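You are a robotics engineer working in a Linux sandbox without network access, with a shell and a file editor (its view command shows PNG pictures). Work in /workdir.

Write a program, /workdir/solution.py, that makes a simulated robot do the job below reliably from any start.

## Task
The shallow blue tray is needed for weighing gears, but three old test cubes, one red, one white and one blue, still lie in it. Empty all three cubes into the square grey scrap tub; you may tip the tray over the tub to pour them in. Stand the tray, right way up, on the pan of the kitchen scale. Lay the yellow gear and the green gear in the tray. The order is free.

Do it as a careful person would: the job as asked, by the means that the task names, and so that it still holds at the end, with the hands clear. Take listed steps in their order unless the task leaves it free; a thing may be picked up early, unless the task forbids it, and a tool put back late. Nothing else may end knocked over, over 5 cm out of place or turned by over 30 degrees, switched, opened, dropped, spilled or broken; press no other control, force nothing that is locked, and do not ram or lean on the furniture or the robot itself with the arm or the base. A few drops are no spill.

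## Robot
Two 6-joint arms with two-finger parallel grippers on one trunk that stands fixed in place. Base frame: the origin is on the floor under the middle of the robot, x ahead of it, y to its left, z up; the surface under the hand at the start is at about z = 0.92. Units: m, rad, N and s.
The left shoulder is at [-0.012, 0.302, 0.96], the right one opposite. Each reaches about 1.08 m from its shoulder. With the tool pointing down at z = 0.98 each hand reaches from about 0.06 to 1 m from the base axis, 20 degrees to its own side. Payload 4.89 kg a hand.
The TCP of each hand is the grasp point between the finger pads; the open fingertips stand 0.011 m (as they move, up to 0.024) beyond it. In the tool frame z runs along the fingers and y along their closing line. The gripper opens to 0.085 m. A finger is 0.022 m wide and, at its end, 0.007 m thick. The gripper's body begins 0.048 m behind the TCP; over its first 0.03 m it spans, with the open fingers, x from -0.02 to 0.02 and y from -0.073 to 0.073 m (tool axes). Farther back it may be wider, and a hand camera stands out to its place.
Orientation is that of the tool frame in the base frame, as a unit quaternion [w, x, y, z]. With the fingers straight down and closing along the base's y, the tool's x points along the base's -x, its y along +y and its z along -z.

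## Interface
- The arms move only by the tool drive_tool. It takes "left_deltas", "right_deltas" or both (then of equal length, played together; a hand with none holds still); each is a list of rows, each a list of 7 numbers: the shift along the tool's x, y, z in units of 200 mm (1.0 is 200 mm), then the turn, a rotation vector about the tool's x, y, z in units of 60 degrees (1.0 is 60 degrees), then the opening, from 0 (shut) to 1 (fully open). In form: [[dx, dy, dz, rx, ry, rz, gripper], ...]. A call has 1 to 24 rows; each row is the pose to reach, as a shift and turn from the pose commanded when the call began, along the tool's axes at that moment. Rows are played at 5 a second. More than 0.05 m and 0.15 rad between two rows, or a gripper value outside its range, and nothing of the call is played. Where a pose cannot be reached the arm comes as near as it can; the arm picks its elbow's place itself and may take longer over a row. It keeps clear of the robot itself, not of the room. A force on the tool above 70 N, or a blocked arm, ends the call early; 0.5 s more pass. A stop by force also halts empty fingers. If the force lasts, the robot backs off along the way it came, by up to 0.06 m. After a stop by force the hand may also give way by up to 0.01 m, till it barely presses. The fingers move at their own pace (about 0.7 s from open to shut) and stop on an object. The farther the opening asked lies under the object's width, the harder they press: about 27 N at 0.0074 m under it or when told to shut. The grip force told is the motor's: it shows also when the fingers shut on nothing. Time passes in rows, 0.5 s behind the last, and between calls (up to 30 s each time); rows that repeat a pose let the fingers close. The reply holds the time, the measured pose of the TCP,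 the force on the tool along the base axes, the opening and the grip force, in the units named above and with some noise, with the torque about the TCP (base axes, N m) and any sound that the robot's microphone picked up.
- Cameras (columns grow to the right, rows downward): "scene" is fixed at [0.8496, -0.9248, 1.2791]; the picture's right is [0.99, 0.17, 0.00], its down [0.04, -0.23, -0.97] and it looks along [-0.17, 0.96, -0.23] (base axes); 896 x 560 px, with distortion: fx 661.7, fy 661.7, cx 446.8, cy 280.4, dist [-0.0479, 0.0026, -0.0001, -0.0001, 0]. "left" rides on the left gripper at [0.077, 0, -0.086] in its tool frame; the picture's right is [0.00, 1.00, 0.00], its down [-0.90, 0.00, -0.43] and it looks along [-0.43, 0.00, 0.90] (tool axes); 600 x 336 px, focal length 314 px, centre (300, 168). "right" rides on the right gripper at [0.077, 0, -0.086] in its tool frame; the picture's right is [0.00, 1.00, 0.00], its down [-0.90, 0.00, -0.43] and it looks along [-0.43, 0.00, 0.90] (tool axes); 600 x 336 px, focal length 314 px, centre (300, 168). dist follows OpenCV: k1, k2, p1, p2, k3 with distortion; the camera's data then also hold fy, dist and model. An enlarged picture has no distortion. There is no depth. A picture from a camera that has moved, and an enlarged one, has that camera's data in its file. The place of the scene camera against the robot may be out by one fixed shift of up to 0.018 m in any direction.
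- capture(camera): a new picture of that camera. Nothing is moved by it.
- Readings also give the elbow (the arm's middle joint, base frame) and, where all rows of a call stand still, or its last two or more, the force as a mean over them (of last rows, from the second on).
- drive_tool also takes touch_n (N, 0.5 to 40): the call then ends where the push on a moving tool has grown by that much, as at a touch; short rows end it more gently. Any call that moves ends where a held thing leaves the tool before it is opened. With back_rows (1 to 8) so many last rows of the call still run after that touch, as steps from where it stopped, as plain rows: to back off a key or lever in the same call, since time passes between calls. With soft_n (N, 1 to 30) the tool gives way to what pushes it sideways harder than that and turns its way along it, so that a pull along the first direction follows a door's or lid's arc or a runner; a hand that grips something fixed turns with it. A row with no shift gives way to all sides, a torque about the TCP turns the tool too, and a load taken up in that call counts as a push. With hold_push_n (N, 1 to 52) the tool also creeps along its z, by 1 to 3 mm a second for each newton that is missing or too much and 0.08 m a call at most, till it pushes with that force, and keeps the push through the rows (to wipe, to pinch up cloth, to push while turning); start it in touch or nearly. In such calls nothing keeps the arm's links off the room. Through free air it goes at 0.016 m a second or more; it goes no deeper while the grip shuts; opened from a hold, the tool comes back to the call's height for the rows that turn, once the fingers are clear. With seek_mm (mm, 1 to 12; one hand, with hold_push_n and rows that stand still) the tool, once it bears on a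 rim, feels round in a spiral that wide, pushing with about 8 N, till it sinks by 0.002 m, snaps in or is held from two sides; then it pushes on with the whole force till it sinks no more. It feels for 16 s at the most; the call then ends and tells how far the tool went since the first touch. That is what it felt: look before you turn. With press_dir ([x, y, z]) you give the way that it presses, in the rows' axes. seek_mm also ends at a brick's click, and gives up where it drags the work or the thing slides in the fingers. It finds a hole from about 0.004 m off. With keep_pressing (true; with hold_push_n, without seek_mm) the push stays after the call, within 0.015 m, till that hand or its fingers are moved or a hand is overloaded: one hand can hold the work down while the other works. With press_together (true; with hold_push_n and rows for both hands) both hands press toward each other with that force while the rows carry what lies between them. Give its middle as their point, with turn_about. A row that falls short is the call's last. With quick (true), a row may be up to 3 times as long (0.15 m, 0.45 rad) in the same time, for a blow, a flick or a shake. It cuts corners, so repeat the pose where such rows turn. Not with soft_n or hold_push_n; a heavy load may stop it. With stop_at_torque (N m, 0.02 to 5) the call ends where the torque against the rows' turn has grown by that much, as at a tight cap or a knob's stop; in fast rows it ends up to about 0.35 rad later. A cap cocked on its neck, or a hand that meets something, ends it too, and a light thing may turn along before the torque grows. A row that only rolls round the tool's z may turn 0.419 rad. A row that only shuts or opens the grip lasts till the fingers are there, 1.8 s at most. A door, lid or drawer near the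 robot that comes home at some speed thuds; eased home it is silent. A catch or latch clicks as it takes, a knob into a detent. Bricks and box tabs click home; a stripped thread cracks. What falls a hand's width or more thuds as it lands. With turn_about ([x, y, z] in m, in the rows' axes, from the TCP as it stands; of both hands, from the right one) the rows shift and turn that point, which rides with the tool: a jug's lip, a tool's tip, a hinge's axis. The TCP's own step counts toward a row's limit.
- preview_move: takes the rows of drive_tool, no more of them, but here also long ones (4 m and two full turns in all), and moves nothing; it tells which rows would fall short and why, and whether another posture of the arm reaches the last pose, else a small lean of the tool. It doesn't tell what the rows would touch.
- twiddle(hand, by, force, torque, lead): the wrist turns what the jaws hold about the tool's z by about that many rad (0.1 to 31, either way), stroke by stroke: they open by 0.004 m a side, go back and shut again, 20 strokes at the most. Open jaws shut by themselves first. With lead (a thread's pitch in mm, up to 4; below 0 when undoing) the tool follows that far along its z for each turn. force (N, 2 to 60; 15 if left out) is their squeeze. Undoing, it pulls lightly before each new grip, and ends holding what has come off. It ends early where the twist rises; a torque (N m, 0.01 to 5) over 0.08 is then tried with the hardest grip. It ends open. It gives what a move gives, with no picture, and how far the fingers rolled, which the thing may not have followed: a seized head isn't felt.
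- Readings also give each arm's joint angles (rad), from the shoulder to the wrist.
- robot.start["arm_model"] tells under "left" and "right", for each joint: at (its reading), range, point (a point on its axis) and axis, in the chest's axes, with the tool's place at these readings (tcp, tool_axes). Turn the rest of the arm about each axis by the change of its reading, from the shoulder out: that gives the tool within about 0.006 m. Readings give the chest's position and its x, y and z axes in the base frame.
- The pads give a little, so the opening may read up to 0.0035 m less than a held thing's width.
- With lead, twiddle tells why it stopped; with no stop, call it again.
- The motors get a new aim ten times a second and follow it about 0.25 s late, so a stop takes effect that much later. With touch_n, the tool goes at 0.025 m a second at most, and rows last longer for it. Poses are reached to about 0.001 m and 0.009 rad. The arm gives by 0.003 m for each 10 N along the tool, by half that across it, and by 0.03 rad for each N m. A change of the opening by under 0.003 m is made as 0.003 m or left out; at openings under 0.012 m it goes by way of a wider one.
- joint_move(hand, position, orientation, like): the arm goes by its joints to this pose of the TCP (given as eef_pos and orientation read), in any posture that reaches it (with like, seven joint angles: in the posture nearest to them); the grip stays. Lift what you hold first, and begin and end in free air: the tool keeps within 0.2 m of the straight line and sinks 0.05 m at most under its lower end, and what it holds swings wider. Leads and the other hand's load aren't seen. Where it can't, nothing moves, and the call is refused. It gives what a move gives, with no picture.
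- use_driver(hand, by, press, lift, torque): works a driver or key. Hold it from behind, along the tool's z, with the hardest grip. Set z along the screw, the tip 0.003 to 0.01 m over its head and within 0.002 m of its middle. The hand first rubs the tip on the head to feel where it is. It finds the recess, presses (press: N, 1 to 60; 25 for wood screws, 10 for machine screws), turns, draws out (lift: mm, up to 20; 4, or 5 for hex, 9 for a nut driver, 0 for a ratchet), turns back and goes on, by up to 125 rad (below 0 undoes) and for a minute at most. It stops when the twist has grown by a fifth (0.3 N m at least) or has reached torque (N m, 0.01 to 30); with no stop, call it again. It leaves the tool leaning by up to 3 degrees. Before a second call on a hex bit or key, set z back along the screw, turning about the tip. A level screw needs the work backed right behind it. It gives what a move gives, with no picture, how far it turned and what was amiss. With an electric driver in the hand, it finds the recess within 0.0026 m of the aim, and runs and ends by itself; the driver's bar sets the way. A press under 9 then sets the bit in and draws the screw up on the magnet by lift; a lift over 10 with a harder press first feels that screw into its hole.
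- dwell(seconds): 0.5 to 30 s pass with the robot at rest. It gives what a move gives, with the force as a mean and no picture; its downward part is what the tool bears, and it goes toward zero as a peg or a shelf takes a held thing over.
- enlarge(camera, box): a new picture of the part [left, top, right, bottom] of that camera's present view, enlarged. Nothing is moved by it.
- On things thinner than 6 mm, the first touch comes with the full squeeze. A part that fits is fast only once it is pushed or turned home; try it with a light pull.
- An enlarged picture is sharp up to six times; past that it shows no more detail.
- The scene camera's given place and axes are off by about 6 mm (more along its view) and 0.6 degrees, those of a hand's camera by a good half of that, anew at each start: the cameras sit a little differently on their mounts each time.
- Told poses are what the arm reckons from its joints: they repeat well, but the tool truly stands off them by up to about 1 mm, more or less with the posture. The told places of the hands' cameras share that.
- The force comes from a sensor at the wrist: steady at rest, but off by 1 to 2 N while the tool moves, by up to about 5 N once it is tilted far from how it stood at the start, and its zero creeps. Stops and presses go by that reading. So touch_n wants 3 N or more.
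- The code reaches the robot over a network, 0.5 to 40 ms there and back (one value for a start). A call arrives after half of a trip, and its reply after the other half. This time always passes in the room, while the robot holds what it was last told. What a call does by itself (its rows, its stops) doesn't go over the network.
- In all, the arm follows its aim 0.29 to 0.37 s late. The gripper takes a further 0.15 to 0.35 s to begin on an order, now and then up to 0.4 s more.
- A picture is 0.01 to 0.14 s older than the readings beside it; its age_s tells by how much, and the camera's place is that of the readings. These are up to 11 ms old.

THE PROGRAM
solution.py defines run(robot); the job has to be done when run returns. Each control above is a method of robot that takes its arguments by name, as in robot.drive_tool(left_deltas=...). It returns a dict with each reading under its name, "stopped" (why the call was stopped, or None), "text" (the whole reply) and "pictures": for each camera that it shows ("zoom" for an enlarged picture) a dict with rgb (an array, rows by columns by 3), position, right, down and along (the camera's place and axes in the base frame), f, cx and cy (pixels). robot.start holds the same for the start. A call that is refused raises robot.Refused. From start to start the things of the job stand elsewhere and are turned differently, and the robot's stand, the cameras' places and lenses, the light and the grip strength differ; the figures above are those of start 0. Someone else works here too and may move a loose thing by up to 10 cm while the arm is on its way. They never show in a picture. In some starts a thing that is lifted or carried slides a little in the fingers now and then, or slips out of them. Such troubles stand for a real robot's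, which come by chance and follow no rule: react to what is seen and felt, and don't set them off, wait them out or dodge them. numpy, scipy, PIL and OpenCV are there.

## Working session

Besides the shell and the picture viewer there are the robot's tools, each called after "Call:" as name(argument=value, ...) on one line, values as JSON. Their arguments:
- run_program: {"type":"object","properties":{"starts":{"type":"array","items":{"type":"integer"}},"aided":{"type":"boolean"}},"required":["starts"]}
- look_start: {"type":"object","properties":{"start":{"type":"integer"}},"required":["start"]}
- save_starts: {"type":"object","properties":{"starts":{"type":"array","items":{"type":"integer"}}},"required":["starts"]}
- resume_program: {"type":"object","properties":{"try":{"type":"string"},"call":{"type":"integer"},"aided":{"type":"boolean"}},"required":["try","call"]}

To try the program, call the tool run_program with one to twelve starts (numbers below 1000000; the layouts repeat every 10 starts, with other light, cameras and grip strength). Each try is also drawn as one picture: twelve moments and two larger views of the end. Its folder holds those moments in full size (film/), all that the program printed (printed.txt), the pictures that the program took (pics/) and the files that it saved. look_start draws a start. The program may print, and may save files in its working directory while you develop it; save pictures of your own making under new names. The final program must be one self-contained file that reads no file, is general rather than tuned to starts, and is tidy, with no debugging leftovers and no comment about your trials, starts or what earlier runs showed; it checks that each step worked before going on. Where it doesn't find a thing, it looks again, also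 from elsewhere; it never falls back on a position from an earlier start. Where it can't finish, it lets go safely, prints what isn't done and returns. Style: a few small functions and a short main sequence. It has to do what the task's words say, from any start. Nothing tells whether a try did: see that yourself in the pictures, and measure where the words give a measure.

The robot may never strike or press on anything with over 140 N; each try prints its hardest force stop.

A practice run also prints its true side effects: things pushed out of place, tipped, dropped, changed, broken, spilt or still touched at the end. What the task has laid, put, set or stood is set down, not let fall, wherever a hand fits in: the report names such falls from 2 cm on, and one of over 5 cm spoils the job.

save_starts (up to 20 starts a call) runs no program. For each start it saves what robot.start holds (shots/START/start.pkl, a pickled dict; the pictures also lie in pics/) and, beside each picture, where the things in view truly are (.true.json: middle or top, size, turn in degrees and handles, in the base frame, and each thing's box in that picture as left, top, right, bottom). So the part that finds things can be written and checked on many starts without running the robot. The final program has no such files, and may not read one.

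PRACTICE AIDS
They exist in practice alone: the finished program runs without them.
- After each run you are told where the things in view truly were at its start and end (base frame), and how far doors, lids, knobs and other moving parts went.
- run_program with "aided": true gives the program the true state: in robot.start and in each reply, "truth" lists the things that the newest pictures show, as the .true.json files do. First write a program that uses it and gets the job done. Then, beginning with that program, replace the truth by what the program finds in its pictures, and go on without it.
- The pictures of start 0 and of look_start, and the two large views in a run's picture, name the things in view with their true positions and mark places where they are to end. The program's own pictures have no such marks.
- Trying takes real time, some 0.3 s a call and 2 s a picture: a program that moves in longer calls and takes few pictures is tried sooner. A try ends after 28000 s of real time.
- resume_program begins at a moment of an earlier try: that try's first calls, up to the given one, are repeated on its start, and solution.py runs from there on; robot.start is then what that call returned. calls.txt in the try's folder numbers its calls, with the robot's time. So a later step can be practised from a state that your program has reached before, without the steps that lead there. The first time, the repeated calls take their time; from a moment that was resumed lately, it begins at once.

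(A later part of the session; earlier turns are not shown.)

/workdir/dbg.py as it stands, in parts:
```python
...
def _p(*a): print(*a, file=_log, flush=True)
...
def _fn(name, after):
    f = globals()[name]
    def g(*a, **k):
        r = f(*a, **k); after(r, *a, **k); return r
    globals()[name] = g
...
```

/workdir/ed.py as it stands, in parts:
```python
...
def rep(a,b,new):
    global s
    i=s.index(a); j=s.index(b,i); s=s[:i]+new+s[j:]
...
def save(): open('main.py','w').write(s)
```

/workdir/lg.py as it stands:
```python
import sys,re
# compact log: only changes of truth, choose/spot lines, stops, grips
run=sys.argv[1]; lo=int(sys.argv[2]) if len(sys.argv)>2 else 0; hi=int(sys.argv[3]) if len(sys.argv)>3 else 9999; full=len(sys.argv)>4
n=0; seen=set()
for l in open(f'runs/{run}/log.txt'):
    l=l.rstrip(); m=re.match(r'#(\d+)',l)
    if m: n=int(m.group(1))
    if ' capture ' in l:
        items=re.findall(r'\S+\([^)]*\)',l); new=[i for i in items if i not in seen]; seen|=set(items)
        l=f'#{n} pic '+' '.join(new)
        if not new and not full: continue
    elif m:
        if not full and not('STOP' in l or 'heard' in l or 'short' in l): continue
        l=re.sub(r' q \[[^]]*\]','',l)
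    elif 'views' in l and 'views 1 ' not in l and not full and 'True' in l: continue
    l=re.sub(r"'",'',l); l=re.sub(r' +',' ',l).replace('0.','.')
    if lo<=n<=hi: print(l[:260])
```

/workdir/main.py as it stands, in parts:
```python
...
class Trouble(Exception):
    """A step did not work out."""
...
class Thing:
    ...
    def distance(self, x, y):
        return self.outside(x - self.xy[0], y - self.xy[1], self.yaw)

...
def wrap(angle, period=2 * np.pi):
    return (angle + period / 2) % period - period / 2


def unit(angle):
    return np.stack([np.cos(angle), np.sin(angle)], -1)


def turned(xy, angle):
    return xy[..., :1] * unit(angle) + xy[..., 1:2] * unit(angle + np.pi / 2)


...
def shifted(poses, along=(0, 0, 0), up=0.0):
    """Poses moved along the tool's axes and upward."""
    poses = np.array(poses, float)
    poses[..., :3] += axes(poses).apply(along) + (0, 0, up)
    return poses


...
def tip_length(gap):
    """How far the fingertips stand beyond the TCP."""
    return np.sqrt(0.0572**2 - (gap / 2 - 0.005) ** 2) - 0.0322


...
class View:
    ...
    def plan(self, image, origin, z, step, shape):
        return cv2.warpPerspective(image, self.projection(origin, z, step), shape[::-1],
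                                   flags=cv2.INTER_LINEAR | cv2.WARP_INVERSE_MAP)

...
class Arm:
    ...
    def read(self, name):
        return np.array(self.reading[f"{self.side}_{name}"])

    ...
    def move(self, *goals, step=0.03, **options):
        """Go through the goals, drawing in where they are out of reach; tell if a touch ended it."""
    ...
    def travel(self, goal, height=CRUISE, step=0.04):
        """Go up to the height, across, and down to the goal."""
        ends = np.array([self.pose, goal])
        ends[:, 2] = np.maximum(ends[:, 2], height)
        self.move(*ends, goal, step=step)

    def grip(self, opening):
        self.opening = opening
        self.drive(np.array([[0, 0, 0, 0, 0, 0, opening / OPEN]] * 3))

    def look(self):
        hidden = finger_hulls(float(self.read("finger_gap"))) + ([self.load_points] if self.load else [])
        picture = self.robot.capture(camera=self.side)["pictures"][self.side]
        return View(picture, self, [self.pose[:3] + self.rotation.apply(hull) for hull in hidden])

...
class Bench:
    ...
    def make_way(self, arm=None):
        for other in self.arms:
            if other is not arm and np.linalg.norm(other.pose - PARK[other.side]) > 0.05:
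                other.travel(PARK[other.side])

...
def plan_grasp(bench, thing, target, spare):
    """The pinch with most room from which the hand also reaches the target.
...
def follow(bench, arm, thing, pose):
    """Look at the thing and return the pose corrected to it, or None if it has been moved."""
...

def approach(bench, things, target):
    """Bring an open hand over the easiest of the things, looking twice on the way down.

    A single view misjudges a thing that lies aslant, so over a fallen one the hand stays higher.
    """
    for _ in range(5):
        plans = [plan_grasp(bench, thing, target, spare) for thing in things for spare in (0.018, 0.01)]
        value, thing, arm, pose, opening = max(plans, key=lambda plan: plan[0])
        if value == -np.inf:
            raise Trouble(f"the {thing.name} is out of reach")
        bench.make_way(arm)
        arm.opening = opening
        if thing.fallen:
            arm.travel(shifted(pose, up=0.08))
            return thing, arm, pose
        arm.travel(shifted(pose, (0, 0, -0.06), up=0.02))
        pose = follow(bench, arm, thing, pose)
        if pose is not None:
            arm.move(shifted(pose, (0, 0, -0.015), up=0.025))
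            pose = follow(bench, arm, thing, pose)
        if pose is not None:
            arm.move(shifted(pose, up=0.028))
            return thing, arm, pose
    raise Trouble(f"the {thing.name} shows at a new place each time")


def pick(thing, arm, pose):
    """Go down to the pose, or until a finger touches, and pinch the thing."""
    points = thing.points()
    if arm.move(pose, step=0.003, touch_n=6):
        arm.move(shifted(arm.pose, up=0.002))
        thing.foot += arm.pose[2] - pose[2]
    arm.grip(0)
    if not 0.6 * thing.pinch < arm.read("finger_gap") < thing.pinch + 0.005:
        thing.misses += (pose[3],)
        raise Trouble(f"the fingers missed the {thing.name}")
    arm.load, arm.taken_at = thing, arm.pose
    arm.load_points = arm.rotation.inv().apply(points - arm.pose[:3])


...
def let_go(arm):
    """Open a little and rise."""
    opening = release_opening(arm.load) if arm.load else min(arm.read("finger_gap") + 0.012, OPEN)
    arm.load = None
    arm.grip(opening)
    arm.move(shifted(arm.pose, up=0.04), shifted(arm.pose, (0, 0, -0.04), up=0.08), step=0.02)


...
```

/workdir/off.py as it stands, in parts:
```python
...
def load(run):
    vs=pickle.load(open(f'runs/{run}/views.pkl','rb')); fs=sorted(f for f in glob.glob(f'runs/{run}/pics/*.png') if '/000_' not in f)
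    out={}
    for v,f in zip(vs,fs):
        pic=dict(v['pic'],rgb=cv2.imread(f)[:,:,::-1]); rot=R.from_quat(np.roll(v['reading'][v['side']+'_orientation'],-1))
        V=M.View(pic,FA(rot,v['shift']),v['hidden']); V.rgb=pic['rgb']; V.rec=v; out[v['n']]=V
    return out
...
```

```bash
cd /workdir && sed -n 308,456p main.py
```

```text
            path += list(np.linspace(path[-1], goal, count + 1)[1:])
        path = np.array(path[1:])
        for _ in range(5):
            inward = self.base[:2] - path[:, :2]
            path[:, :2] += inward * (np.maximum(self.posture(path)[0], 0) / np.hypot(*inward.T))[:, None]
        for first in range(0, len(path), 24):
            part, inverse = path[first:first + 24], self.rotation.inv()
            self.drive(np.c_[inverse.apply(part[:, :3] - self.pose[:3]) / 0.2,
                             (inverse * axes(part)).as_rotvec() / (np.pi / 3),
                             np.full(len(part), self.opening / OPEN)], **options)
            if self.reading["stopped"]:
                return True
            if np.linalg.norm(self.pose[:3] - part[-1, :3]) > 0.015:
                raise Trouble(f"the {self.side} arm fell short")
        return False

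    def travel(self, goal, height=CRUISE, step=0.04):
        """Go up to the height, across, and down to the goal."""
        ends = np.array([self.pose, goal])
        ends[:, 2] = np.maximum(ends[:, 2], height)
        self.move(*ends, goal, step=step)

    def grip(self, opening):
        self.opening = opening
        self.drive(np.array([[0, 0, 0, 0, 0, 0, opening / OPEN]] * 3))

    def look(self):
        hidden = finger_hulls(float(self.read("finger_gap"))) + ([self.load_points] if self.load else [])
        picture = self.robot.capture(camera=self.side)["pictures"][self.side]
        return View(picture, self, [self.pose[:3] + self.rotation.apply(hull) for hull in hidden])

    def look_from_both_sides(self, thing):
        views = []
        for yaw in np.array([1, -1]) * np.copysign(np.pi / 2, self.pose[3]):
            self.travel([*(thing.xy - 0.02 * unit(yaw)), thing.foot + thing.size[2] + 0.14, yaw, 0])
            views.append(self.look())
        return views

    def calibrate(self, thing, views):
        """Shift the camera on its mount till opposite views agree on the thing's size and place."""
        rough, fits = [detect([view], thing, thing.xy, 0.05, sight=0.6) for view in views], []
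        for depth in np.linspace(-0.016, 0.016, 17):
            self.camera_shift = np.array([0, 0, depth])
            hits = np.array([match([view], thing, xy, 0.012, 0.001, [yaw], sight=0.6)
                             for view, (_, *xy, yaw) in zip(views, rough)])
            fits.append((hits[:, 0].mean(), *(hits[0, 1:3] - hits[1, 1:3]) / 2, -depth))
        score, *shift = max(fits)
        self.calibrated = score > thing.least and np.hypot(*shift[:2]) < 0.015
        self.camera_shift = views[1].turn.inv().apply(shift) * self.calibrated


class Bench:
    """The arms, the things of the job and a height map of everything else."""

    def __init__(self, robot):
        self.arms = [Arm(robot, side) for side in SURVEY]
        self.scale = Thing("scale", ("steel", "azure"), (0.22, 0.17, 0.018), 0.02, 2, floor=0.018, least=0.6)
        self.tray = Thing("tray", ("azure",), (0.17, 0.12, 0.03), 0.012, 2, pinch=0.003, floor=0.004)
        self.tub = Thing("tub", ("grey",), (0.09, 0.09, 0.06), 0.012, 4, floor=0.016)
        self.gears = [Thing(f"{colour} gear", (colour,), (width, width, 0.008), width / 2, 0, width + 0.001)
                      for colour, width in (("yellow", 0.05), ("green", 0.042))]
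        self.cubes = [Thing(f"{colour} cube", (colour,), (0.02, 0.02, 0.02), 0, 4, 0.02, least=least)
                      for colour, least in (("red", 0.8), ("white", 0.8), ("blue", 0.7))]
        self.things = [self.scale, self.tray, self.tub, *self.gears, *self.cubes]
        self.binned, self.missing, self.clutter = {}, list(self.things), np.zeros(GRID_SHAPE)

    def make_way(self, arm=None):
        for other in self.arms:
            if other is not arm and np.linalg.norm(other.pose - PARK[other.side]) > 0.05:
                other.travel(PARK[other.side])

    def survey(self, swing):
        """Look over the bench with both hands, turned by `swing`; return pairs of views."""
        pairs = []
        for arm in self.arms:
            self.make_way(arm)
            arm.opening = OPEN
            for pose in np.add(SURVEY[arm.side], (0, 0, 0, swing, 0)):
                arm.travel(shifted(pose, (0, -0.02, 0)))
                view = arm.look()
                arm.move(shifted(arm.pose, (0, 0.04, 0)))
                pairs.append((view, arm.look()))
        return pairs

    def level(self, thing):
        """Height of what the thing stands on. On clutter it errs low, for the fingers to feel."""
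        for under in (self.tray, self.scale):
            if under.size > thing.size and under.distance(*thing.xy) < 0:
                return under.foot + under.floor
        ground = np.median(self.clutter[thing.distance(*GRID) < 0])
        return TABLE + (ground - 0.005 if ground > 0.02 and thing.pinch else 0)

    def barred(self, thing, x, y):
        """Where a find does not count: for cubes among the scrap, for binned ones off the tray."""
        if thing in self.binned:
            return self.tray.distance(x, y) > -0.01
        return thing in self.cubes and self.tub.distance(x, y) < 0

    def spot(self, thing, views, centre, reach, leeway=0.0, sight=0.85):
        """Update the thing's place if the views show it within reach of the centre."""
        score, *xy, yaw = detect(views, thing, centre, reach, sight, self.barred)
        if score < thing.least - leeway:
            return False
        thing.xy, thing.yaw = np.array(xy), yaw
        return True

    def locate(self, thing, views, areas, leeway=0.0):
        """Search the areas at each level where the thing may stand; refine it at its true level."""
        for (centre, reach), rise in product(areas, (0, 0.02, 0.035) if thing.pinch else (0,)):
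            thing.foot = TABLE + rise
            if self.spot(thing, views, centre, reach, leeway):
                thing.foot = self.level(thing)
                return self.spot(thing, views, thing.xy, 0.03, leeway + 0.1)
        return False

    def find(self, thing, views):
        """Look for the thing in the likeliest places first, and last for a poor likeness of it.

        A cube that was last seen by the tub and shows nowhere else counts as being in it.
        """
        last, in_tray = thing.xy, [(self.tray.xy, 0.08)]
        known = [] if last is None or thing in self.binned else [(last, 0.15)]
        if thing in self.cubes:
            areas = in_tray + known
        else:
            areas = [WHOLE_BENCH] if thing in self.gears else known + [NEAR_BENCH, WHOLE_BENCH]
        if self.locate(thing, views, areas):
            self.binned.pop(thing, None)
            return True
        if thing in self.cubes and known and self.tub.distance(*last) < 0.05:
            self.binned[thing] = last - self.tub.xy
        if thing in self.binned:
            return True
        return bool(thing.pinch and known) and self.locate(thing, views, known + in_tray, leeway=0.3)

    def find_things(self, views):
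        self.missing = []
        for thing in self.things:
            if not self.find(thing, views):
                self.missing.append(thing)
                if thing.floor:
                    raise Trouble(f"the {thing.name} is not in sight")

    def map_clutter(self, pairs):
        """Each pair of views votes on which cells of space lie on a surface and which are free."""
        reliefs = [(view, view.relief(beside)) for view, beside in pairs]
        self.clutter = np.zeros(GRID_SHAPE)
        for z in LAYERS[1:]:
            votes = sum(view.plan(np.where(np.abs(height - z) < 0.005, 1.0, -1.0 * (height < z)),
```

```bash
cd /workdir && cat dbg.py drop.py pics.py ed.py; ls runs/012_start39 runs/012_start39/pics | head -60; python3 lg.py 012_start39 119 130 full
```

```text
# ---- debug wrapper ----
import json as _json, pickle as _pickle, time as _time
_run = run
_log = open('log.txt', 'w')
def _p(*a): print(*a, file=_log, flush=True)
class _Robot:
    def __init__(s, r): s.r, s.start, s.Refused, s.n, s.prev = r, r.start, r.Refused, 0, {}
    def __getattr__(s, name):
        def call(**kw):
            s.n += 1; r = getattr(s.r, name)(**kw)
            if name == 'drive_tool':
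                side = 'left' if 'left_deltas' in kw else 'right'; rows = kw[side + '_deltas']
                _p(f"#{s.n} t{r['t']} {side[0]} rows{len(rows)} g{rows[-1][6]:.2f}", 'touch' if 'touch_n' in kw else '', r[side+'_eef_pos'], 'q', [r[side+'_joint angles'][i] for i in (3,6)], 'gap', r[side+'_finger_gap'], 'F', r[side+'_wrist_force'], 'STOP:' + r['stopped'] if r['stopped'] else '',
                   *[f'{k}={v}' for k, v in r.items() if not k.startswith(('left', 'right', 'chest')) and k not in ('t', 'text', 'stopped', 'truth', 'pictures') or 'short' in k])
            else:
                th = r.get('truth') or []
                th = th['things'] if isinstance(th, dict) else th
                s.truth = th
                _p(f"#{s.n} {name} {kw}", ' '.join(f"{t['name'].split()[-1]}{t['size'][0] if t['name']=='gear' else ''}({t['centre'][0]},{t['centre'][1]},{t['centre'][2]},{t['yaw']:.0f}{',TILT%s'%t['tilt'] if t.get('tilt') else ''})" for t in th if 'centre' in t and 'size' in t and t['name'] in ('gear','test cube','parts tray','scrap tub','kitchen scale')))
            return r
        return call
_views = []
def _wrap(cls, name, after):
    f = getattr(cls, name)
    def g(self, *a, **k):
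        r = f(self, *a, **k); after(self, r, *a, **k); return r
    setattr(cls, name, g)
_hits = []
def _fn(name, after):
    f = globals()[name]
    def g(*a, **k):
        r = f(*a, **k); after(r, *a, **k); return r
    globals()[name] = g
_fn('detect', lambda r, *a, **k: _hits.append(np.round(r, 4)))
def _spot(s, r, thing, views, *a, **k):
    h = _hits[-1]; _hits.clear()
    if not r and h[0] < 0.4 and len(views) > 1: return
    tr = [t for t in getattr(s.arms[0].robot, 'truth', []) if 'centre' in t and 'size' in t and abs(max(t['size'][:2]) - thing.size[0]) < 0.003 and thing.name.split()[-1] in t['name']]
    err = min([(thing.xy - t['centre'][:2]) * 1e3 for t in tr], key=lambda e: np.hypot(*e)).round(0) if tr and r else ''
    _p('   spot', thing.name, r, round(h[0], 2), h[1:3].round(3), 'err', err, 'views', len(views), 'foot', round(thing.foot, 3))
_wrap(Bench, 'spot', _spot)
def _rm(bench, pose, gap, thing): return round(float(bench.room(pose[None], gap, thing)[0]), 2)
_fn('approach', lambda r, bench, things, target: _p('   grasp', r[0].name, r[1].side, r[2].round(3), 'open', round(r[1].opening, 3), 'room', _rm(bench, r[2], r[1].opening, r[0]), 'ease', r[1].ease(r[2][None]).round(2)))
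_fn('plan_release', lambda r, bench, arm, target, op: _p('   release', r.round(3), 'room', _rm(bench, r, op, arm.load)))
_wrap(Bench, 'route', lambda s, r, arm, *a: _p('   route mm', ((r[::2, 2] - arm.taken_at[2] + arm.load.foot - TABLE) * 1e3).astype(int), 'bow', ((r[:, 1] - np.linspace(r[0, 1], r[-1, 1], len(r)))[[6, 12, 18]] * 100).astype(int)))
_fn('match', lambda r, views, thing, c, reach, step, *a, **k: step == 0.002 and reach == 0.006 and _p('   verify', thing.name, r[0].round(2)))
_wrap(Bench, 'map_clutter', lambda s, r, *a: np.save(f'heights_{s.arms[0].robot.n}.npy', (s.heights(None)*1000).astype(np.uint8)))
_wrap(Arm, 'calibrate', lambda s, r, *a: (_p('   calib', s.side, s.camera_shift.round(4), np.round([h[0] for h in _hits], 2)), _hits.clear()))
_wrap(Trouble, '__init__', lambda s, r, *a: _p('   TROUBLE', *a))
def _view(s, r, pic, arm, hidden):
    _views.append(dict(n=arm.robot.n, pic={k: v for k, v in pic.items() if k != 'rgb'}, side=arm.side, reading={k: v for k, v in arm.reading.items() if k not in ('pictures', 'truth', 'text')}, shift=arm.camera_shift.copy(), hidden=hidden, truth=getattr(arm.robot, 'truth', None), load=arm.load and arm.load.name))
_wrap(View, '__init__', _view)
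def run(robot):
    np.set_printoptions(suppress=True, linewidth=200)
    try: _run(_Robot(robot))
    finally: _pickle.dump(_views, open('views.pkl', 'wb'))

# ---- practice harness: lets things go on purpose / shifts the belief about a target ----
_plan = {}
_move, _place, _run2 = Arm.move, place, run
def _mv(s, *goals, **k):
    if len(goals) == 24 and s.load and s.load.name in _plan:
        n = _plan.pop(s.load.name); _p('   FORCED DROP', s.load.name, n)
        _move(s, *goals[:n], **k); s.opening = s.load.pinch + 0.014
        load, s.load = s.load, None
        _move(s, *goals[n:n + 3], **k); s.load = load; s.grip(0)
        return _move(s, *goals[n + 3:], **k)
    return _move(s, *goals, **k)
Arm.move = _mv
def place(bench, arm, target):
    if 'move ' + target.name in _plan:
        d = _plan.pop('move ' + target.name); _p('   FORCED MOVE', target.name, d.round(3)); target.xy = target.xy + d
    _place(bench, arm, target)
def run(robot):
    rng = np.random.default_rng(int(robot.start['pictures']['left']['rgb'].sum()))
    for name in (rng.choice(['red cube', 'white cube', 'white cube', 'blue cube']), rng.choice(['yellow gear', 'green gear']), 'tray'):
        _plan[str(name)] = int(rng.integers(5, 21))
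    _plan['move ' + rng.choice(['tub', 'tray'])] = unit(rng.uniform(0, 6.3)) * rng.uniform(0.02, 0.09)
    _run2(robot)
import sys,pickle,cv2,glob,numpy as np
run=sys.argv[1]; ns=[int(a) for a in sys.argv[2:]]
vs=pickle.load(open(f'runs/{run}/views.pkl','rb')); fs=sorted(f for f in glob.glob(f'runs/{run}/pics/*.png') if '/000_' not in f)
assert len(fs)==len(vs),(len(fs),len(vs))
ims=[]
for n in ns:
    i=[v['n'] for v in vs].index(n); v=vs[i]; im=cv2.imread(fs[i]); p=v['pic']
    from scipy.spatial.transform import Rotation as R
    eye=p['position']+R.from_quat(np.roll(v['reading'][v['side']+'_orientation'],-1)).apply(v['shift'])
    for c in v['hidden']:
        d=c-eye; px=np.c_[p['cx']+p['f']*(d@p['right'])/(d@p['along']),p['cy']+p['f']*(d@p['down'])/(d@p['along'])]
        cv2.polylines(im,[cv2.convexHull(px.astype(np.int32))],True,(255,0,255),1)
    cv2.putText(im,str(n),(5,20),0,.7,(0,0,255),2); ims.append(im)
while len(ims)%3: ims.append(ims[0]*0)
cv2.imwrite('v/h.png',np.vstack([np.hstack(ims[i:i+3]) for i in range(0,len(ims),3)]))
s=open('main.py').read()
def rep(a,b,new):
    global s
    i=s.index(a); j=s.index(b,i); s=s[:i]+new+s[j:]
def sub(a,b):
    global s
    assert s.count(a)==1,(s.count(a),a); s=s.replace(a,b)
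def save(): open('main.py','w').write(s)
runs/012_start39:
calls.txt
film
film.png
heights_106.npy
heights_160.npy
heights_200.npy
heights_240.npy
heights_287.npy
heights_347.npy
heights_393.npy
heights_41.npy
heights_435.npy
heights_481.npy
heights_521.npy
heights_561.npy
heights_601.npy
heights_642.npy
heights_682.npy
heights_723.npy
log.txt
pics
printed.txt
solution.py
views.pkl

runs/012_start39/pics:
000_left.json
000_left.png
000_right.json
000_right.png
000_scene.json
000_scene.png
003_right.json
003_right.png
006_right.json
006_right.png
008_right.json
008_right.png
010_right.json
010_right.png
013_right.json
013_right.png
015_right.json
015_right.png
017_right.json
017_right.png
019_right.json
019_right.png
023_left.json
023_left.png
025_left.json
025_left.png
028_left.json
028_left.png
030_left.json
030_left.png
032_left.json
032_left.png
035_left.json
#119 t197.9 l rows3 g1.00 [.3905, .2275, 1.0957] gap .0851 F [.0, -.3, -.5]
#120 pic cube(.403,.207,.934,-35) cube(.393,.229,.945,-121,TILT21)
 spot tub True .95 [.409 .217] err [ 2. -.] views 1 foot .92
#121 t201.8 l rows13 g.45 [.4506, -.1294, 1.035] gap .0381 F [.3, .4, -.1]
#122 pic 
 spot red cube True .98 [ .451 -.128] err [ 2. -.] views 1 foot .924
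#123 t203.0 l rows2 g.45 [.4509, -.128, .9937] gap .0381 F [.2, .1, .5]
#124 pic 
 spot red cube True .98 [ .451 -.128] err [ 2. -.] views 1 foot .924
#125 t203.9 l rows1 g.45 [.4513, -.128, .9817] gap .0381 F [.2, -.3, 1.3]
 grasp red cube left [ .451 -.128 .954 -1.624 . ] open .038 room -2.74 ease [-.04]
#126 t206.0 l rows10 g.45 touch [.4513, -.1278, .9721] gap .0381 F [.6, -.8, 1.8] STOP:stopped in row 7 (left hand): the force on the tool changed by as much as was asked; the commanded pose now lies on the rows line, as far along as the tool got stopped in ro
#127 t206.9 l rows1 g.45 [.4511, -.1278, .9743] gap .0381 F [.7, .3, .3]
#128 t208.7 l rows3 g.00 [.4511, -.1279, .9744] gap .0 F [.8, .5, .3]
 TROUBLE the fingers missed the red cube
#129 t21.4 l rows3 g.14 [.451, -.1279, .9743] gap .0121 F [.8, .4, .2]
#130 t212.3 l rows6 g.14 [.4506, -.1279, 1.0945] gap .0121 F [.3, -.2, .2]
```

```bash
cd /workdir && python3 pics.py 012_start39 60 62 64 122 124 2>&1 | tail -3; python3 - <<'E'
import pickle
vs=pickle.load(open('runs/012_start39/views.pkl','rb'))
print([v['n'] for v in vs][:40])
for t in vs[0]['truth']:
    print(t)
E
```

```text
[3, 5, 7, 9, 11, 13, 15, 17, 20, 22, 24, 26, 28, 30, 32, 35, 38, 41, 43, 45, 51, 58, 60, 62, 64, 66, 68, 79, 81, 83, 85, 87, 89, 91, 93, 96, 98, 100, 102, 104]
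{'name': 'test cube', 'centre': [0.515, -0.135, 0.934], 'size': [0.02, 0.02, 0.02], 'yaw': -90.0, 'tilt': 0, 'foot_top_z': [0.924, 0.944]}
{'name': 'scrap tub', 'centre': [0.407, 0.217, 0.95], 'size': [0.09, 0.09, 0.06], 'yaw': 58.0, 'tilt': 0, 'foot_top_z': [0.92, 0.98]}
{'name': 'test cube', 'centre': [0.465, -0.18, 0.934], 'size': [0.02, 0.02, 0.02], 'yaw': -90.0, 'tilt': 0, 'foot_top_z': [0.924, 0.944]}
{'name': 'test cube', 'centre': [0.515, -0.225, 0.934], 'size': [0.02, 0.02, 0.02], 'yaw': -90.0, 'tilt': 0, 'foot_top_z': [0.924, 0.944]}
{'name': 'parts tray', 'centre': [0.49, -0.18, 0.935], 'size': [0.17, 0.12, 0.03], 'yaw': -90.0, 'tilt': 0, 'foot_top_z': [0.92, 0.95]}
{'name': 'kitchen scale pan', 'top': [0.758, 0.25, 0.938], 'size': [0.146, 0.14], 'yaw': -88.0}
{'name': 'gear', 'centre': [0.834, -0.022, 0.928], 'size': [0.052, 0.052, 0.016], 'yaw': -38.0, 'tilt': 0, 'foot_top_z': [0.92, 0.936]}
{'name': 'parts tray', 'top': [0.49, -0.18, 0.924], 'size': [0.164, 0.114], 'yaw': -90.0}
{'name': 'gear', 'centre': [1.029, -0.134, 0.928], 'size': [0.044, 0.044, 0.016], 'yaw': 117.0, 'tilt': 0, 'foot_top_z': [0.92, 0.936]}
{'name': 'sanding block', 'centre': [0.67, -0.21, 0.935], 'size': [0.11, 0.062, 0.03], 'yaw': -5.0, 'tilt': 0, 'foot_top_z': [0.92, 0.95]}
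{'name': 'printed block', 'centre': [0.68, -0.11, 0.935], 'size': [0.09, 0.07, 0.03], 'yaw': -96.0, 'tilt': 0, 'foot_top_z': [0.92, 0.95]}
{'name': 'support scrap', 'centre': [0.415, 0.227, 0.93], 'size': [0.024, 0.016, 0.012], 'yaw': 70.0, 'tilt': 0, 'foot_top_z': [0.924, 0.936]}
{'name': 'support scrap', 'centre': [0.381, 0.22, 0.93], 'size': [0.024, 0.016, 0.012], 'yaw': 90.0, 'tilt': 0, 'foot_top_z': [0.924, 0.936]}
```

View /workdir/v/h.png

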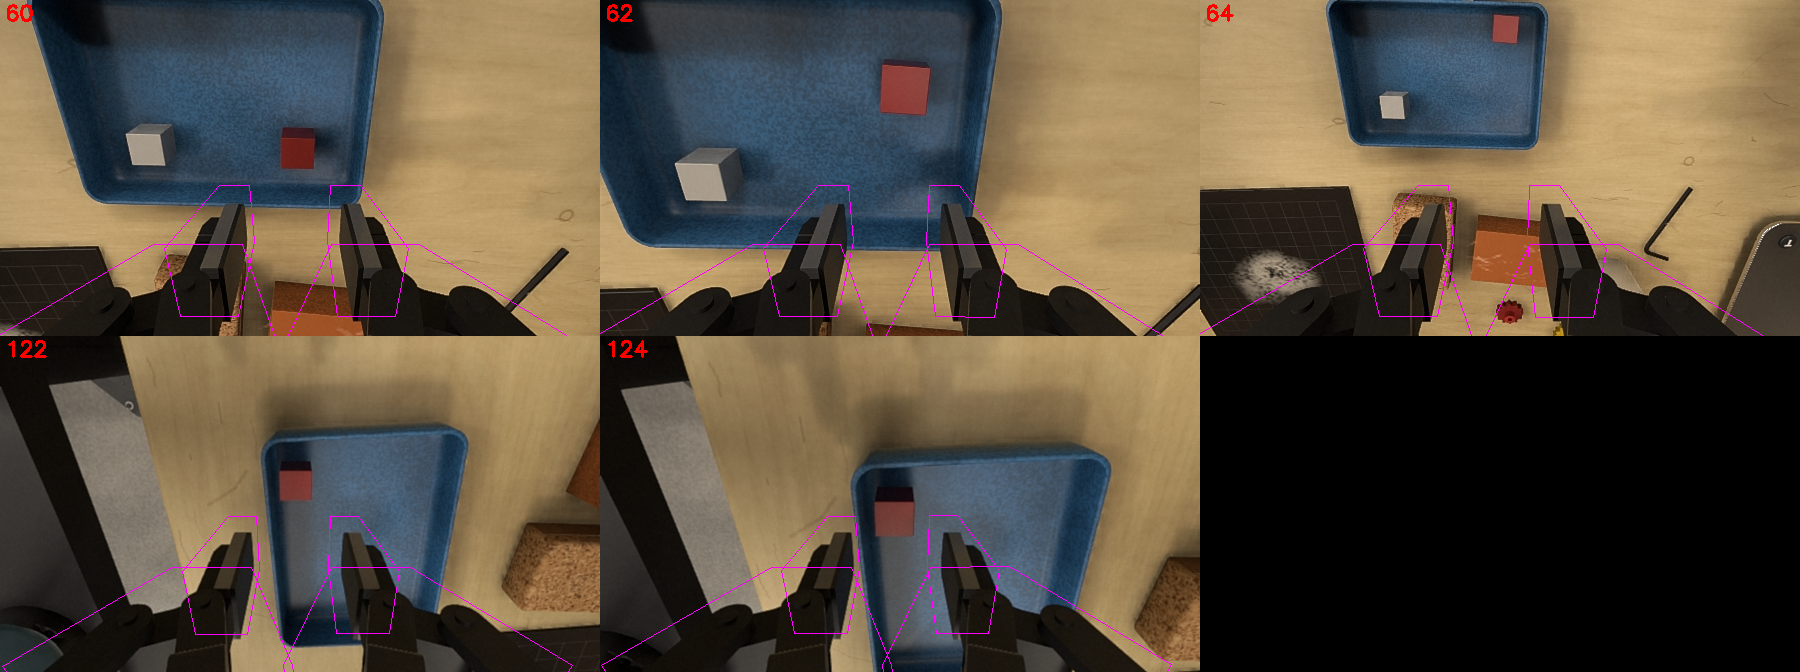

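```bash
cd /workdir && cp main.py main_v5.py && python3 - <<'E'
exec(open('ed.py').read())
rep('def approach(bench, things, target):','def pick(thing, arm, pose):','''def close_in(bench, arm, thing, pose):
    """Go over the pose and return it as corrected by two looks, or None if the thing was moved.

    A single view misjudges a thing that lies aslant, so over a fallen one the hand stays higher.
    """
    if thing.fallen:
        arm.travel(shifted(pose, up=0.08))
        return pose
    arm.travel(shifted(pose, (0, 0, -0.06), up=0.02))
    for back, up in ((0.015, 0.025), (0, 0.028)):
        pose = follow(bench, arm, thing, pose)
        if pose is None:
            break
        arm.move(shifted(pose, (0, 0, -back), up=up))
    return pose


def hemmed_in(tray, cube, pose, opening):
    """Tell if the cube lies in the tray and an open finger would not fit inside its walls."""
    corners = np.array(list(product((-0.011, 0.011), (-opening / 2 - 0.009, opening / 2 + 0.009))))
    reach = tray.distance(*(cube.xy + turned(corners, pose[3])).T).max()
    return tray.distance(*cube.xy) < 0 and reach > -0.004


def draw_out(tray, arm, cube, yaw):
    """Slide the cube toward the middle of the tray under the shut fingertips."""
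    inward = (tray.xy - cube.xy) / np.hypot(*(tray.xy - cube.xy))
    top = np.r_[cube.xy + 0.004 * inward, cube.foot + cube.size[2] + tip_length(0), yaw, 0]
    arm.move(shifted(top, up=0.02))
    arm.grip(0)
    if not arm.move(shifted(top, up=-0.008), step=0.0015, touch_n=4):
        raise Trouble(f"the fingers missed the {cube.name}")
    arm.move(arm.pose + np.r_[0.035 * inward, 0, 0, 0], step=0.004, hold_push_n=5)
    cube.xy, cube.fallen = cube.xy + 0.035 * inward, False


def approach(bench, things, target):
    """Bring an open hand over the easiest of the things; return the thing, the arm and the grasp."""
    for _ in range(5):
        plans = [plan_grasp(bench, thing, target, spare) for thing in things for spare in (0.018, 0.01)]
        value, thing, arm, pose, opening = max(plans, key=lambda plan: plan[0])
        if value == -np.inf:
            raise Trouble(f"the {thing.name} is out of reach")
        bench.make_way(arm)
        arm.opening = opening
        pose = close_in(bench, arm, thing, pose)
        if pose is None:
            continue
        if thing not in bench.cubes or not hemmed_in(bench.tray, thing, pose, opening):
            return thing, arm, pose
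        draw_out(bench.tray, arm, thing, pose[3])
        let_go(arm)
    raise Trouble(f"the {thing.name} shows at a new place each time")


''')
save()
E
cat >> dbg.py <<'E'
_fn('draw_out', lambda r, tray, arm, cube, yaw: _p('   DRAW OUT', cube.name, cube.xy.round(3)))
E
cat main.py dbg.py > solution.py && python3 -c "import solution"
```

```text
(no output)
```

Call:
run_program(starts=[39], aided=true)

```text
start 39: the program ran to its end; ended at 390 s after 238 calls; force stops 0; side effects: none; picture: runs/013_start39/film.png
truly, at the start (base frame, m): test cube middle [0.515, -0.135, 0.934], turned -90.0 degrees; scrap tub middle [0.407, 0.217, 0.95], turned 58.0 degrees; test cube middle [0.465, -0.18, 0.934], turned -90.0 degrees; test cube middle [0.515, -0.225, 0.934], turned -90.0 degrees; parts tray middle [0.49, -0.18, 0.935], turned -90.0 degrees; kitchen scale pan top [0.758, 0.25, 0.938], turned -88.0 degrees; gear middle [0.834, -0.022, 0.928], turned -38.0 degrees; parts tray top [0.49, -0.18, 0.924], turned -90.0 degrees; gear middle [1.029, -0.134, 0.928], turned 117.0 degrees; support scrap middle [0.414, 0.191, 0.93], turned 50.0 degrees; support scrap middle [0.415, 0.227, 0.93], turned 70.0 degrees; support scrap middle [0.381, 0.22, 0.93], turned 90.0 degrees; kitchen scale tare button middle [0.656, 0.192, 0.939], slid to -0.0 (shut 0.0, open 0.002); hex key middle [0.65, 0.075, 0.922], turned -20.0 degrees; desiccant cup middle [0.73, 0.005, 0.958], turned -90.0 degrees; kitchen scale middle [0.74, 0.25, 0.929], turned -88.0 degrees
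truly, at the end (base frame, m): test cube middle [0.411, 0.228, 0.946], turned -40.0 degrees; scrap tub middle [0.407, 0.217, 0.95], turned 58.0 degrees; test cube middle [0.438, 0.225, 0.934], turned 53.0 degrees; parts tray middle [0.759, 0.249, 0.953], turned -88.0 degrees
truly, parts that move: kitchen scale tare button slides from 0 (shut) to 2 (open) mm: -0 at the start, -0 to -0 on the way, -0 at the end; dryer start key slides from 0 (shut) to 2 (open) mm: -0 at the start, -0 to -0 on the way, -0 at the end; filament dryer lid turns from 0 (shut) to 100 (open) degrees: -0 at the start, -0 to -0 on the way, -0 at the end; dryer heat dial turns from -90 (shut) to 90 (open) degrees: -90 at the start, -90 to -90 on the way, -90 at the end
```

```bash
cd /workdir && python3 lg.py 013_start39 55 140 | cut -c1-200; grep -n -B8 -A4 "DRAW OUT" runs/013_start39/log.txt | cut -c1-220
```

```text
#58 pic cube(.395,.203,.934,-16)
 spot tub True .83 [.407 .217] err [ . -.] views 1 foot .92
 spot red cube True .98 [ .515 -.135] err [ . -.] views 1 foot .924
 spot red cube True .98 [ .516 -.135] err [1. .] views 1 foot .924
 grasp red cube right [ .516 -.135 .954 .025 . ] open .038 room -1.84 ease [-.01]
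 release [.413 .225 .976 1.005 .002] room -1.32
 route mm [45 45 45 29 29 60 75 75 75 75 75 75] bow [ 2 0 -2]
#68 pic cube(.412,.224,1.006,-33)
 verify tub .72
#75 pic cube(.413,.225,.946,-31)
 spot tub True .81 [.407 .217] err [ . -.] views 1 foot .92
 spot white cube True .97 [ .517 -.225] err [ 2. -.] views 1 foot .924
 spot white cube True .97 [ .517 -.225] err [ 2. -.] views 1 foot .924
 grasp white cube right [ .517 -.225 .954 .025 . ] open .038 room -1.34 ease [-.01]
 release [ .424 .206 .976 -.566 . ] room -1.6
 route mm [45 45 45 29 29 29 29 74 74 74 74 74] bow [ 8 3 -3]
#85 pic cube(.422,.207,1.005,-122)
 verify tub .8
#88 t159.4 r rows9 g.00 touch [.424, .2062, .9852] gap .02 F [.1, -.8, .5] STOP:stopped in row 6 (right hand): the force on the tool changed by as much as was asked; the commanded pose now lies on the
#92 pic cube(.411,.228,.946,-40) cube(.438,.225,.934,53,TILT90)
 spot tub True .86 [.407 .217] err [ . -.] views 1 foot .92
 spot yellow gear True .93 [ .836 -.022] err [2. .] views 1 foot .92
 spot yellow gear True .92 [ .836 -.022] err [2. .] views 1 foot .92
 grasp yellow gear left [ .835 -.021 .944 -.873 .1 ] open .069 room -.18 ease [-.24]
 release [ .491 -.211 .948 -.873 .104] room -.61
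 route mm [43 43 45 49 49 48 48 45 45 45 45 45] bow [-8 -7 -2]
#131 pic gear.052(.49,-.209,.973,-38)
 verify tray .84
#134 t224.9 l rows13 g.00 touch [.4909, -.2102, .9481] gap .0508 F [.8, .6, .9] STOP:stopped in row 12 (left hand): the force on the tool changed by as much as was asked; the commanded pose now lies o
#138 pic gear.052(.49,-.21,.932,-37)
 spot tray True .95 [ .491 -.18 ] err [1. 1.] views 1 foot .92
 spot yellow gear True .96 [ .492 -.209] err [2. 1.] views 1 foot .924
```

```bash
cd /workdir && cat > corner.py <<'E'

# ---- practice harness: pushes the cubes into corners first ----
_fill = fill
_did = []
def fill(bench, target):
    if not _did:
        _did.append(1)
        arm, tray = bench.arms[1] if bench.tray.xy[1] < 0 else bench.arms[0], bench.tray
        rng = np.random.default_rng(int(arm.robot.start['pictures']['left']['rgb'].sum()))
        bench.make_way(arm); used = []
        for cube in sorted(bench.cubes, key=lambda c: -abs((c.xy - tray.xy) @ unit(tray.yaw))):
            rel = turned(cube.xy - tray.xy, -tray.yaw)
            sg = np.sign(rel)
            goal = tray.xy + turned(sg * (np.array([0.072, 0.047]) - rng.uniform(0.002, 0.012, 2)), tray.yaw)
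            yaw = wrap(tray.yaw, np.pi / 2)
            top = np.r_[cube.xy - 0.003 * (goal - cube.xy) / np.hypot(*(goal - cube.xy)), cube.foot + 0.02 + tip_length(0), yaw, 0]
            arm.opening = 0
            arm.travel(shifted(top, up=0.02))
            arm.move(shifted(top, up=-0.008), step=0.0015, touch_n=4)
            arm.move(arm.pose + np.r_[goal - cube.xy, 0, 0, 0], step=0.004, hold_push_n=5)
            let_go(arm); arm.look(); _p('   CORNERED', cube.name, goal.round(3))
        raise Trouble('harness')
    _fill(bench, target)
ROUNDS = 8
E
cat main.py dbg.py corner.py > solution.py && python3 -c "import solution"
```

```text
(no output)
```

Call:
run_program(starts=[39,41], aided=true)

```text
start 39: the program ran to its end; ended at 539 s after 315 calls; force stops 0; side effects: none; picture: runs/014_start39/film.png
truly, at the start (base frame, m): test cube middle [0.515, -0.135, 0.934], turned -90.0 degrees; scrap tub middle [0.407, 0.217, 0.95], turned 58.0 degrees; test cube middle [0.465, -0.18, 0.934], turned -90.0 degrees; test cube middle [0.515, -0.225, 0.934], turned -90.0 degrees; parts tray middle [0.49, -0.18, 0.935], turned -90.0 degrees; kitchen scale pan top [0.758, 0.25, 0.938], turned -88.0 degrees; gear middle [0.834, -0.022, 0.928], turned -38.0 degrees; parts tray top [0.49, -0.18, 0.924], turned -90.0 degrees; gear middle [1.029, -0.134, 0.928], turned 117.0 degrees; support scrap middle [0.414, 0.191, 0.93], turned 50.0 degrees; support scrap middle [0.415, 0.227, 0.93], turned 70.0 degrees; support scrap middle [0.381, 0.22, 0.93], turned 90.0 degrees; kitchen scale tare button middle [0.656, 0.192, 0.939], slid to -0.0 (shut 0.0, open 0.002); hex key middle [0.65, 0.075, 0.922], turned -20.0 degrees; desiccant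 cup middle [0.73, 0.005, 0.958], turned -90.0 degrees; kitchen scale middle [0.74, 0.25, 0.929], turned -88.0 degrees
truly, at the end (base frame, m): test cube middle [0.401, 0.253, 0.934], turned 10.0 degrees; scrap tub middle [0.407, 0.217, 0.95], turned 58.0 degrees; test cube middle [0.419, 0.232, 0.946], turned -33.0 degrees; parts tray middle [0.76, 0.248, 0.953], turned -88.0 degrees; gear middle [0.76, 0.215, 0.95], turned -5.0 degrees
truly, parts that move: kitchen scale tare button slides from 0 (shut) to 2 (open) mm: -0 at the start, -0 to -0 on the way, -0 at the end; dryer start key slides from 0 (shut) to 2 (open) mm: -0 at the start, -0 to -0 on the way, -0 at the end; filament dryer lid turns from 0 (shut) to 100 (open) degrees: -0 at the start, -0 to -0 on the way, -0 at the end; dryer heat dial turns from -90 (shut) to 90 (open) degrees: -90 at the start, -90 to -90 on the way, -90 at the end
Looking again: harness

start 41: the program ran to its end; ended at 534 s after 315 calls; force stops 0; side effects: none; picture: runs/014_start41/film.png
truly, at the start (base frame, m): test cube middle [0.615, -0.135, 0.934], turned -90.0 degrees; scrap tub middle [0.511, 0.1, 0.95], turned 71.0 degrees; test cube middle [0.565, -0.18, 0.934], turned -90.0 degrees; test cube middle [0.615, -0.225, 0.934], turned -90.0 degrees; parts tray middle [0.59, -0.18, 0.935], turned -90.0 degrees; kitchen scale pan top [0.858, 0.25, 0.938], turned -88.0 degrees; gear middle [1.05, -0.297, 0.928], turned -161.0 degrees; parts tray top [0.59, -0.18, 0.924], turned -90.0 degrees; gear middle [1.004, -0.014, 0.928], turned 17.0 degrees; support scrap middle [0.485, 0.097, 0.93], turned 103.0 degrees; support scrap middle [0.517, 0.111, 0.93], turned 83.0 degrees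; support scrap middle [0.524, 0.076, 0.93], turned 63.0 degrees
truly, at the end (base frame, m): test cube middle [0.497, 0.106, 0.939], turned -88.0 degrees; scrap tub middle [0.511, 0.1, 0.95], turned 71.0 degrees; test cube middle [0.523, 0.098, 0.946], turned -113.0 degrees; parts tray middle [0.859, 0.251, 0.953], turned -87.0 degrees; kitchen scale pan top [0.858, 0.25, 0.938], turned -88.0 degrees; gear middle [0.879, 0.273, 0.95], turned -133.0 degrees; parts tray top [0.859, 0.251, 0.942], turned -87.0 degrees; gear middle [0.85, 0.22, 0.95], turned -91.0 degrees
truly, parts that move: kitchen scale tare button slides from 0 (shut) to 2 (open) mm: -0 at the start, -0 to -0 on the way, -0 at the end; dryer start key slides from 0 (shut) to 2 (open) mm: -0 at the start, -0 to -0 on the way, -0 at the end; filament dryer lid turns from 0 (shut) to 100 (open) degrees: -0 at the start, -0 to -0 on the way, -0 at the end
Looking again: harness
```

```bash
cd /workdir && for s in 39 41; do python3 lg.py 014_start$s 42 200 | grep -v -E "route|release|verify|spot tub|gear" | cut -c1-150 | head -62; echo; done
```

```text
#44 t81.0 l rows17 g.00 touch [.5135, -.2245, .9677] gap .0 F [.9, .0, 1.0] STOP:stopped in row 16 (left hand): the force on the tool changed by as mu
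#48 pic cube(.532,-.243,.934,-90)
 CORNERED white cube [ .534 -.244]
#50 t93.2 l rows20 g.00 touch [.5139, -.1389, .9679] gap .0 F [.1, .0, 1.6] STOP:stopped in row 18 (left hand): the force on the tool changed by as mu
#54 pic cube(.528,-.118,.934,-90)
 CORNERED red cube [ .528 -.119]
#60 pic cube(.52,-.079,.934,-90) cube(.463,-.17,.934,-98) cube(.525,-.203,.934,-90) tray(.483,-.14,.935,-90)
 CORNERED blue cube [ .45 -.119]
 TROUBLE harness
 spot blue cube True .97 [ .464 -.169] err [1. 1.] views 1 foot .924
 spot blue cube True .95 [ .464 -.169] err [1. 1.] views 1 foot .924
 grasp blue cube right [ .464 -.169 .954 -.123 . ] open .038 room -.43 ease [-.02]
#103 pic cube(.412,.224,1.006,-32) cube(.524,-.203,.934,-90)
#110 pic cube(.416,.23,.946,-34)
 spot white cube True .97 [ .525 -.203] err [1. .] views 1 foot .924
 spot white cube True .98 [ .524 -.202] err [. 1.] views 1 foot .924
#118 t209.2 r rows19 g.00 touch [.522, -.1987, .9677] gap .0 F [.3, -.3, .7] STOP:stopped in row 17 (right hand): the force on the tool changed by as 
 DRAW OUT white cube [ .505 -.173]
#123 pic cube(.52,-.078,.934,-90) cube(.505,-.173,.934,-90) tray(.482,-.14,.935,-90)
 spot white cube True .98 [ .507 -.174] err [ 2. -.] views 1 foot .924
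 spot white cube True .98 [ .507 -.173] err [2. .] views 1 foot .924
 grasp white cube right [ .507 -.173 .954 .025 . ] open .038 room -.49 ease [-.01]
#131 pic cube(.4,.207,1.005,-32)
#138 pic cube(.4,.207,.934,-32)
 spot red cube True .97 [ .52 -.078] err [. .] views 1 foot .924
 spot red cube True .97 [ .519 -.077] err [-1. 1.] views 1 foot .924
#146 t262.5 r rows19 g.00 touch [.5177, -.0807, .9679] gap .0 F [.2, -.8, .7] STOP:stopped in row 16 (right hand): the force on the tool changed by as
 DRAW OUT red cube [ .502 -.108]
#151 pic cube(.505,-.109,.934,-90)
 spot red cube True .97 [ .506 -.109] err [1. .] views 1 foot .924
 spot red cube True .96 [ .507 -.108] err [2. 1.] views 1 foot .924
 grasp red cube right [ .507 -.108 .954 .025 . ] open .038 room -.64 ease [-.02]
#159 pic cube(.389,.228,1.005,-122)
#162 t295.3 r rows9 g.00 touch [.3906, .2275, .9797] gap .02 F [-1.1, .5, .5] STOP:stopped in row 9 (right hand): the force on the tool changed by as 
#166 pic cube(.401,.253,.934,10,TILT90) cube(.419,.232,.946,-33) cube(.4,.207,.934,-33)

#44 t81.2 l rows19 g.00 touch [.6133, -.137, .9683] gap .0 F [-.3, -.2, 1.5] STOP:stopped in row 16 (left hand): the force on the tool changed by as m
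#48 pic cube(.628,-.11,.934,-90) cube(.615,-.224,.934,-90) tray(.59,-.179,.935,-90)
 CORNERED red cube [ .628 -.111]
#54 pic cube(.627,-.105,.934,-90) cube(.565,-.176,.934,-90) cube(.565,-.215,.934,-89) tray(.59,-.176,.935,-90)
 CORNERED white cube [ .633 -.241]
#56 t105.5 l rows19 g.00 touch [.5661, -.182, .9684] gap .0 F [-.2, .1, 1.1] STOP:stopped in row 17 (left hand): the force on the tool changed by as m
#60 pic cube(.554,-.116,.934,-90) cube(.565,-.214,.934,-89)
 CORNERED blue cube [ .554 -.119]
 TROUBLE harness
 spot red cube False .75 [ .628 -.105] err views 14 foot .92
 spot red cube False .61 [ .621 -.108] err views 14 foot .94
 spot red cube False .5 [ .613 -.112] err views 14 foot .955
 spot red cube False .76 [ .627 -.105] err views 14 foot .92
 spot red cube False .62 [ .621 -.109] err views 14 foot .94
 spot red cube False .51 [ .613 -.113] err views 14 foot .955
 spot white cube True .98 [ .566 -.215] err [ 1. -1.] views 1 foot .924
 spot white cube True .97 [ .566 -.215] err [ 1. -1.] views 1 foot .924
 grasp white cube right [ .566 -.215 .954 -.036 . ] open .038 room -1.12 ease [-.01]
#103 pic cube(.52,.096,1.005,-109)
#110 pic cube(.519,.096,.946,-112)
 spot red cube True .96 [ .627 -.105] err [ . -.] views 1 foot .924
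 spot red cube True .98 [ .627 -.106] err [ . -1.] views 1 foot .924
#118 t208.4 r rows19 g.00 touch [.6255, -.1094, .9676] gap .0 F [.0, -.9, .6] STOP:stopped in row 18 (right hand): the force on the tool changed by as
 DRAW OUT red cube [ .611 -.137]
#123 pic cube(.611,-.135,.934,-90)
 spot red cube True .97 [ .611 -.135] err [ . -.] views 1 foot .924
 spot red cube True .98 [ .611 -.136] err [ . -1.] views 1 foot .924
 grasp red cube right [ .611 -.136 .954 -.036 . ] open .038 room -.83 ease [-.01]
#131 pic cube(.492,.106,1.002,-109,TILT1)
#138 pic cube(.497,.108,.94,-93,TILT45) cube(.52,.096,.946,-111)
 spot blue cube True .87 [ .554 -.116] err [ . -.] views 1 foot .924
 spot blue cube True .87 [ .554 -.116] err [ . -.] views 1 foot .924
#146 t256.2 r rows20 g.00 touch [.5565, -.1192, .9677] gap .0 F [-.2, -.8, .9] STOP:stopped in row 17 (right hand): the force on the tool changed by a
 DRAW OUT blue cube [ .573 -.146]
#151 pic cube(.572,-.145,.934,-90)
 spot blue cube True .89 [ .571 -.145] err [-1. -.] views 1 foot .924
 spot blue cube True .91 [ .571 -.146] err [-1. -1.] views 1 foot .924
 grasp blue cube right [ .571 -.146 .954 -.036 . ] open .038 room -.4 ease [-.01]
#159 pic cube(.504,.08,1.005,-19)
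#162 t284.4 r rows8 g.00 touch [.5043, .0806, .9856] gap .02 F [-.4, -.9, 1.2] STOP:stopped in row 5 (right hand): the force on the tool changed by as
#166 pic cube(.497,.106,.939,-88,TILT45) cube(.507,.082,.934,-23) cube(.523,.098,.946,-113)
```

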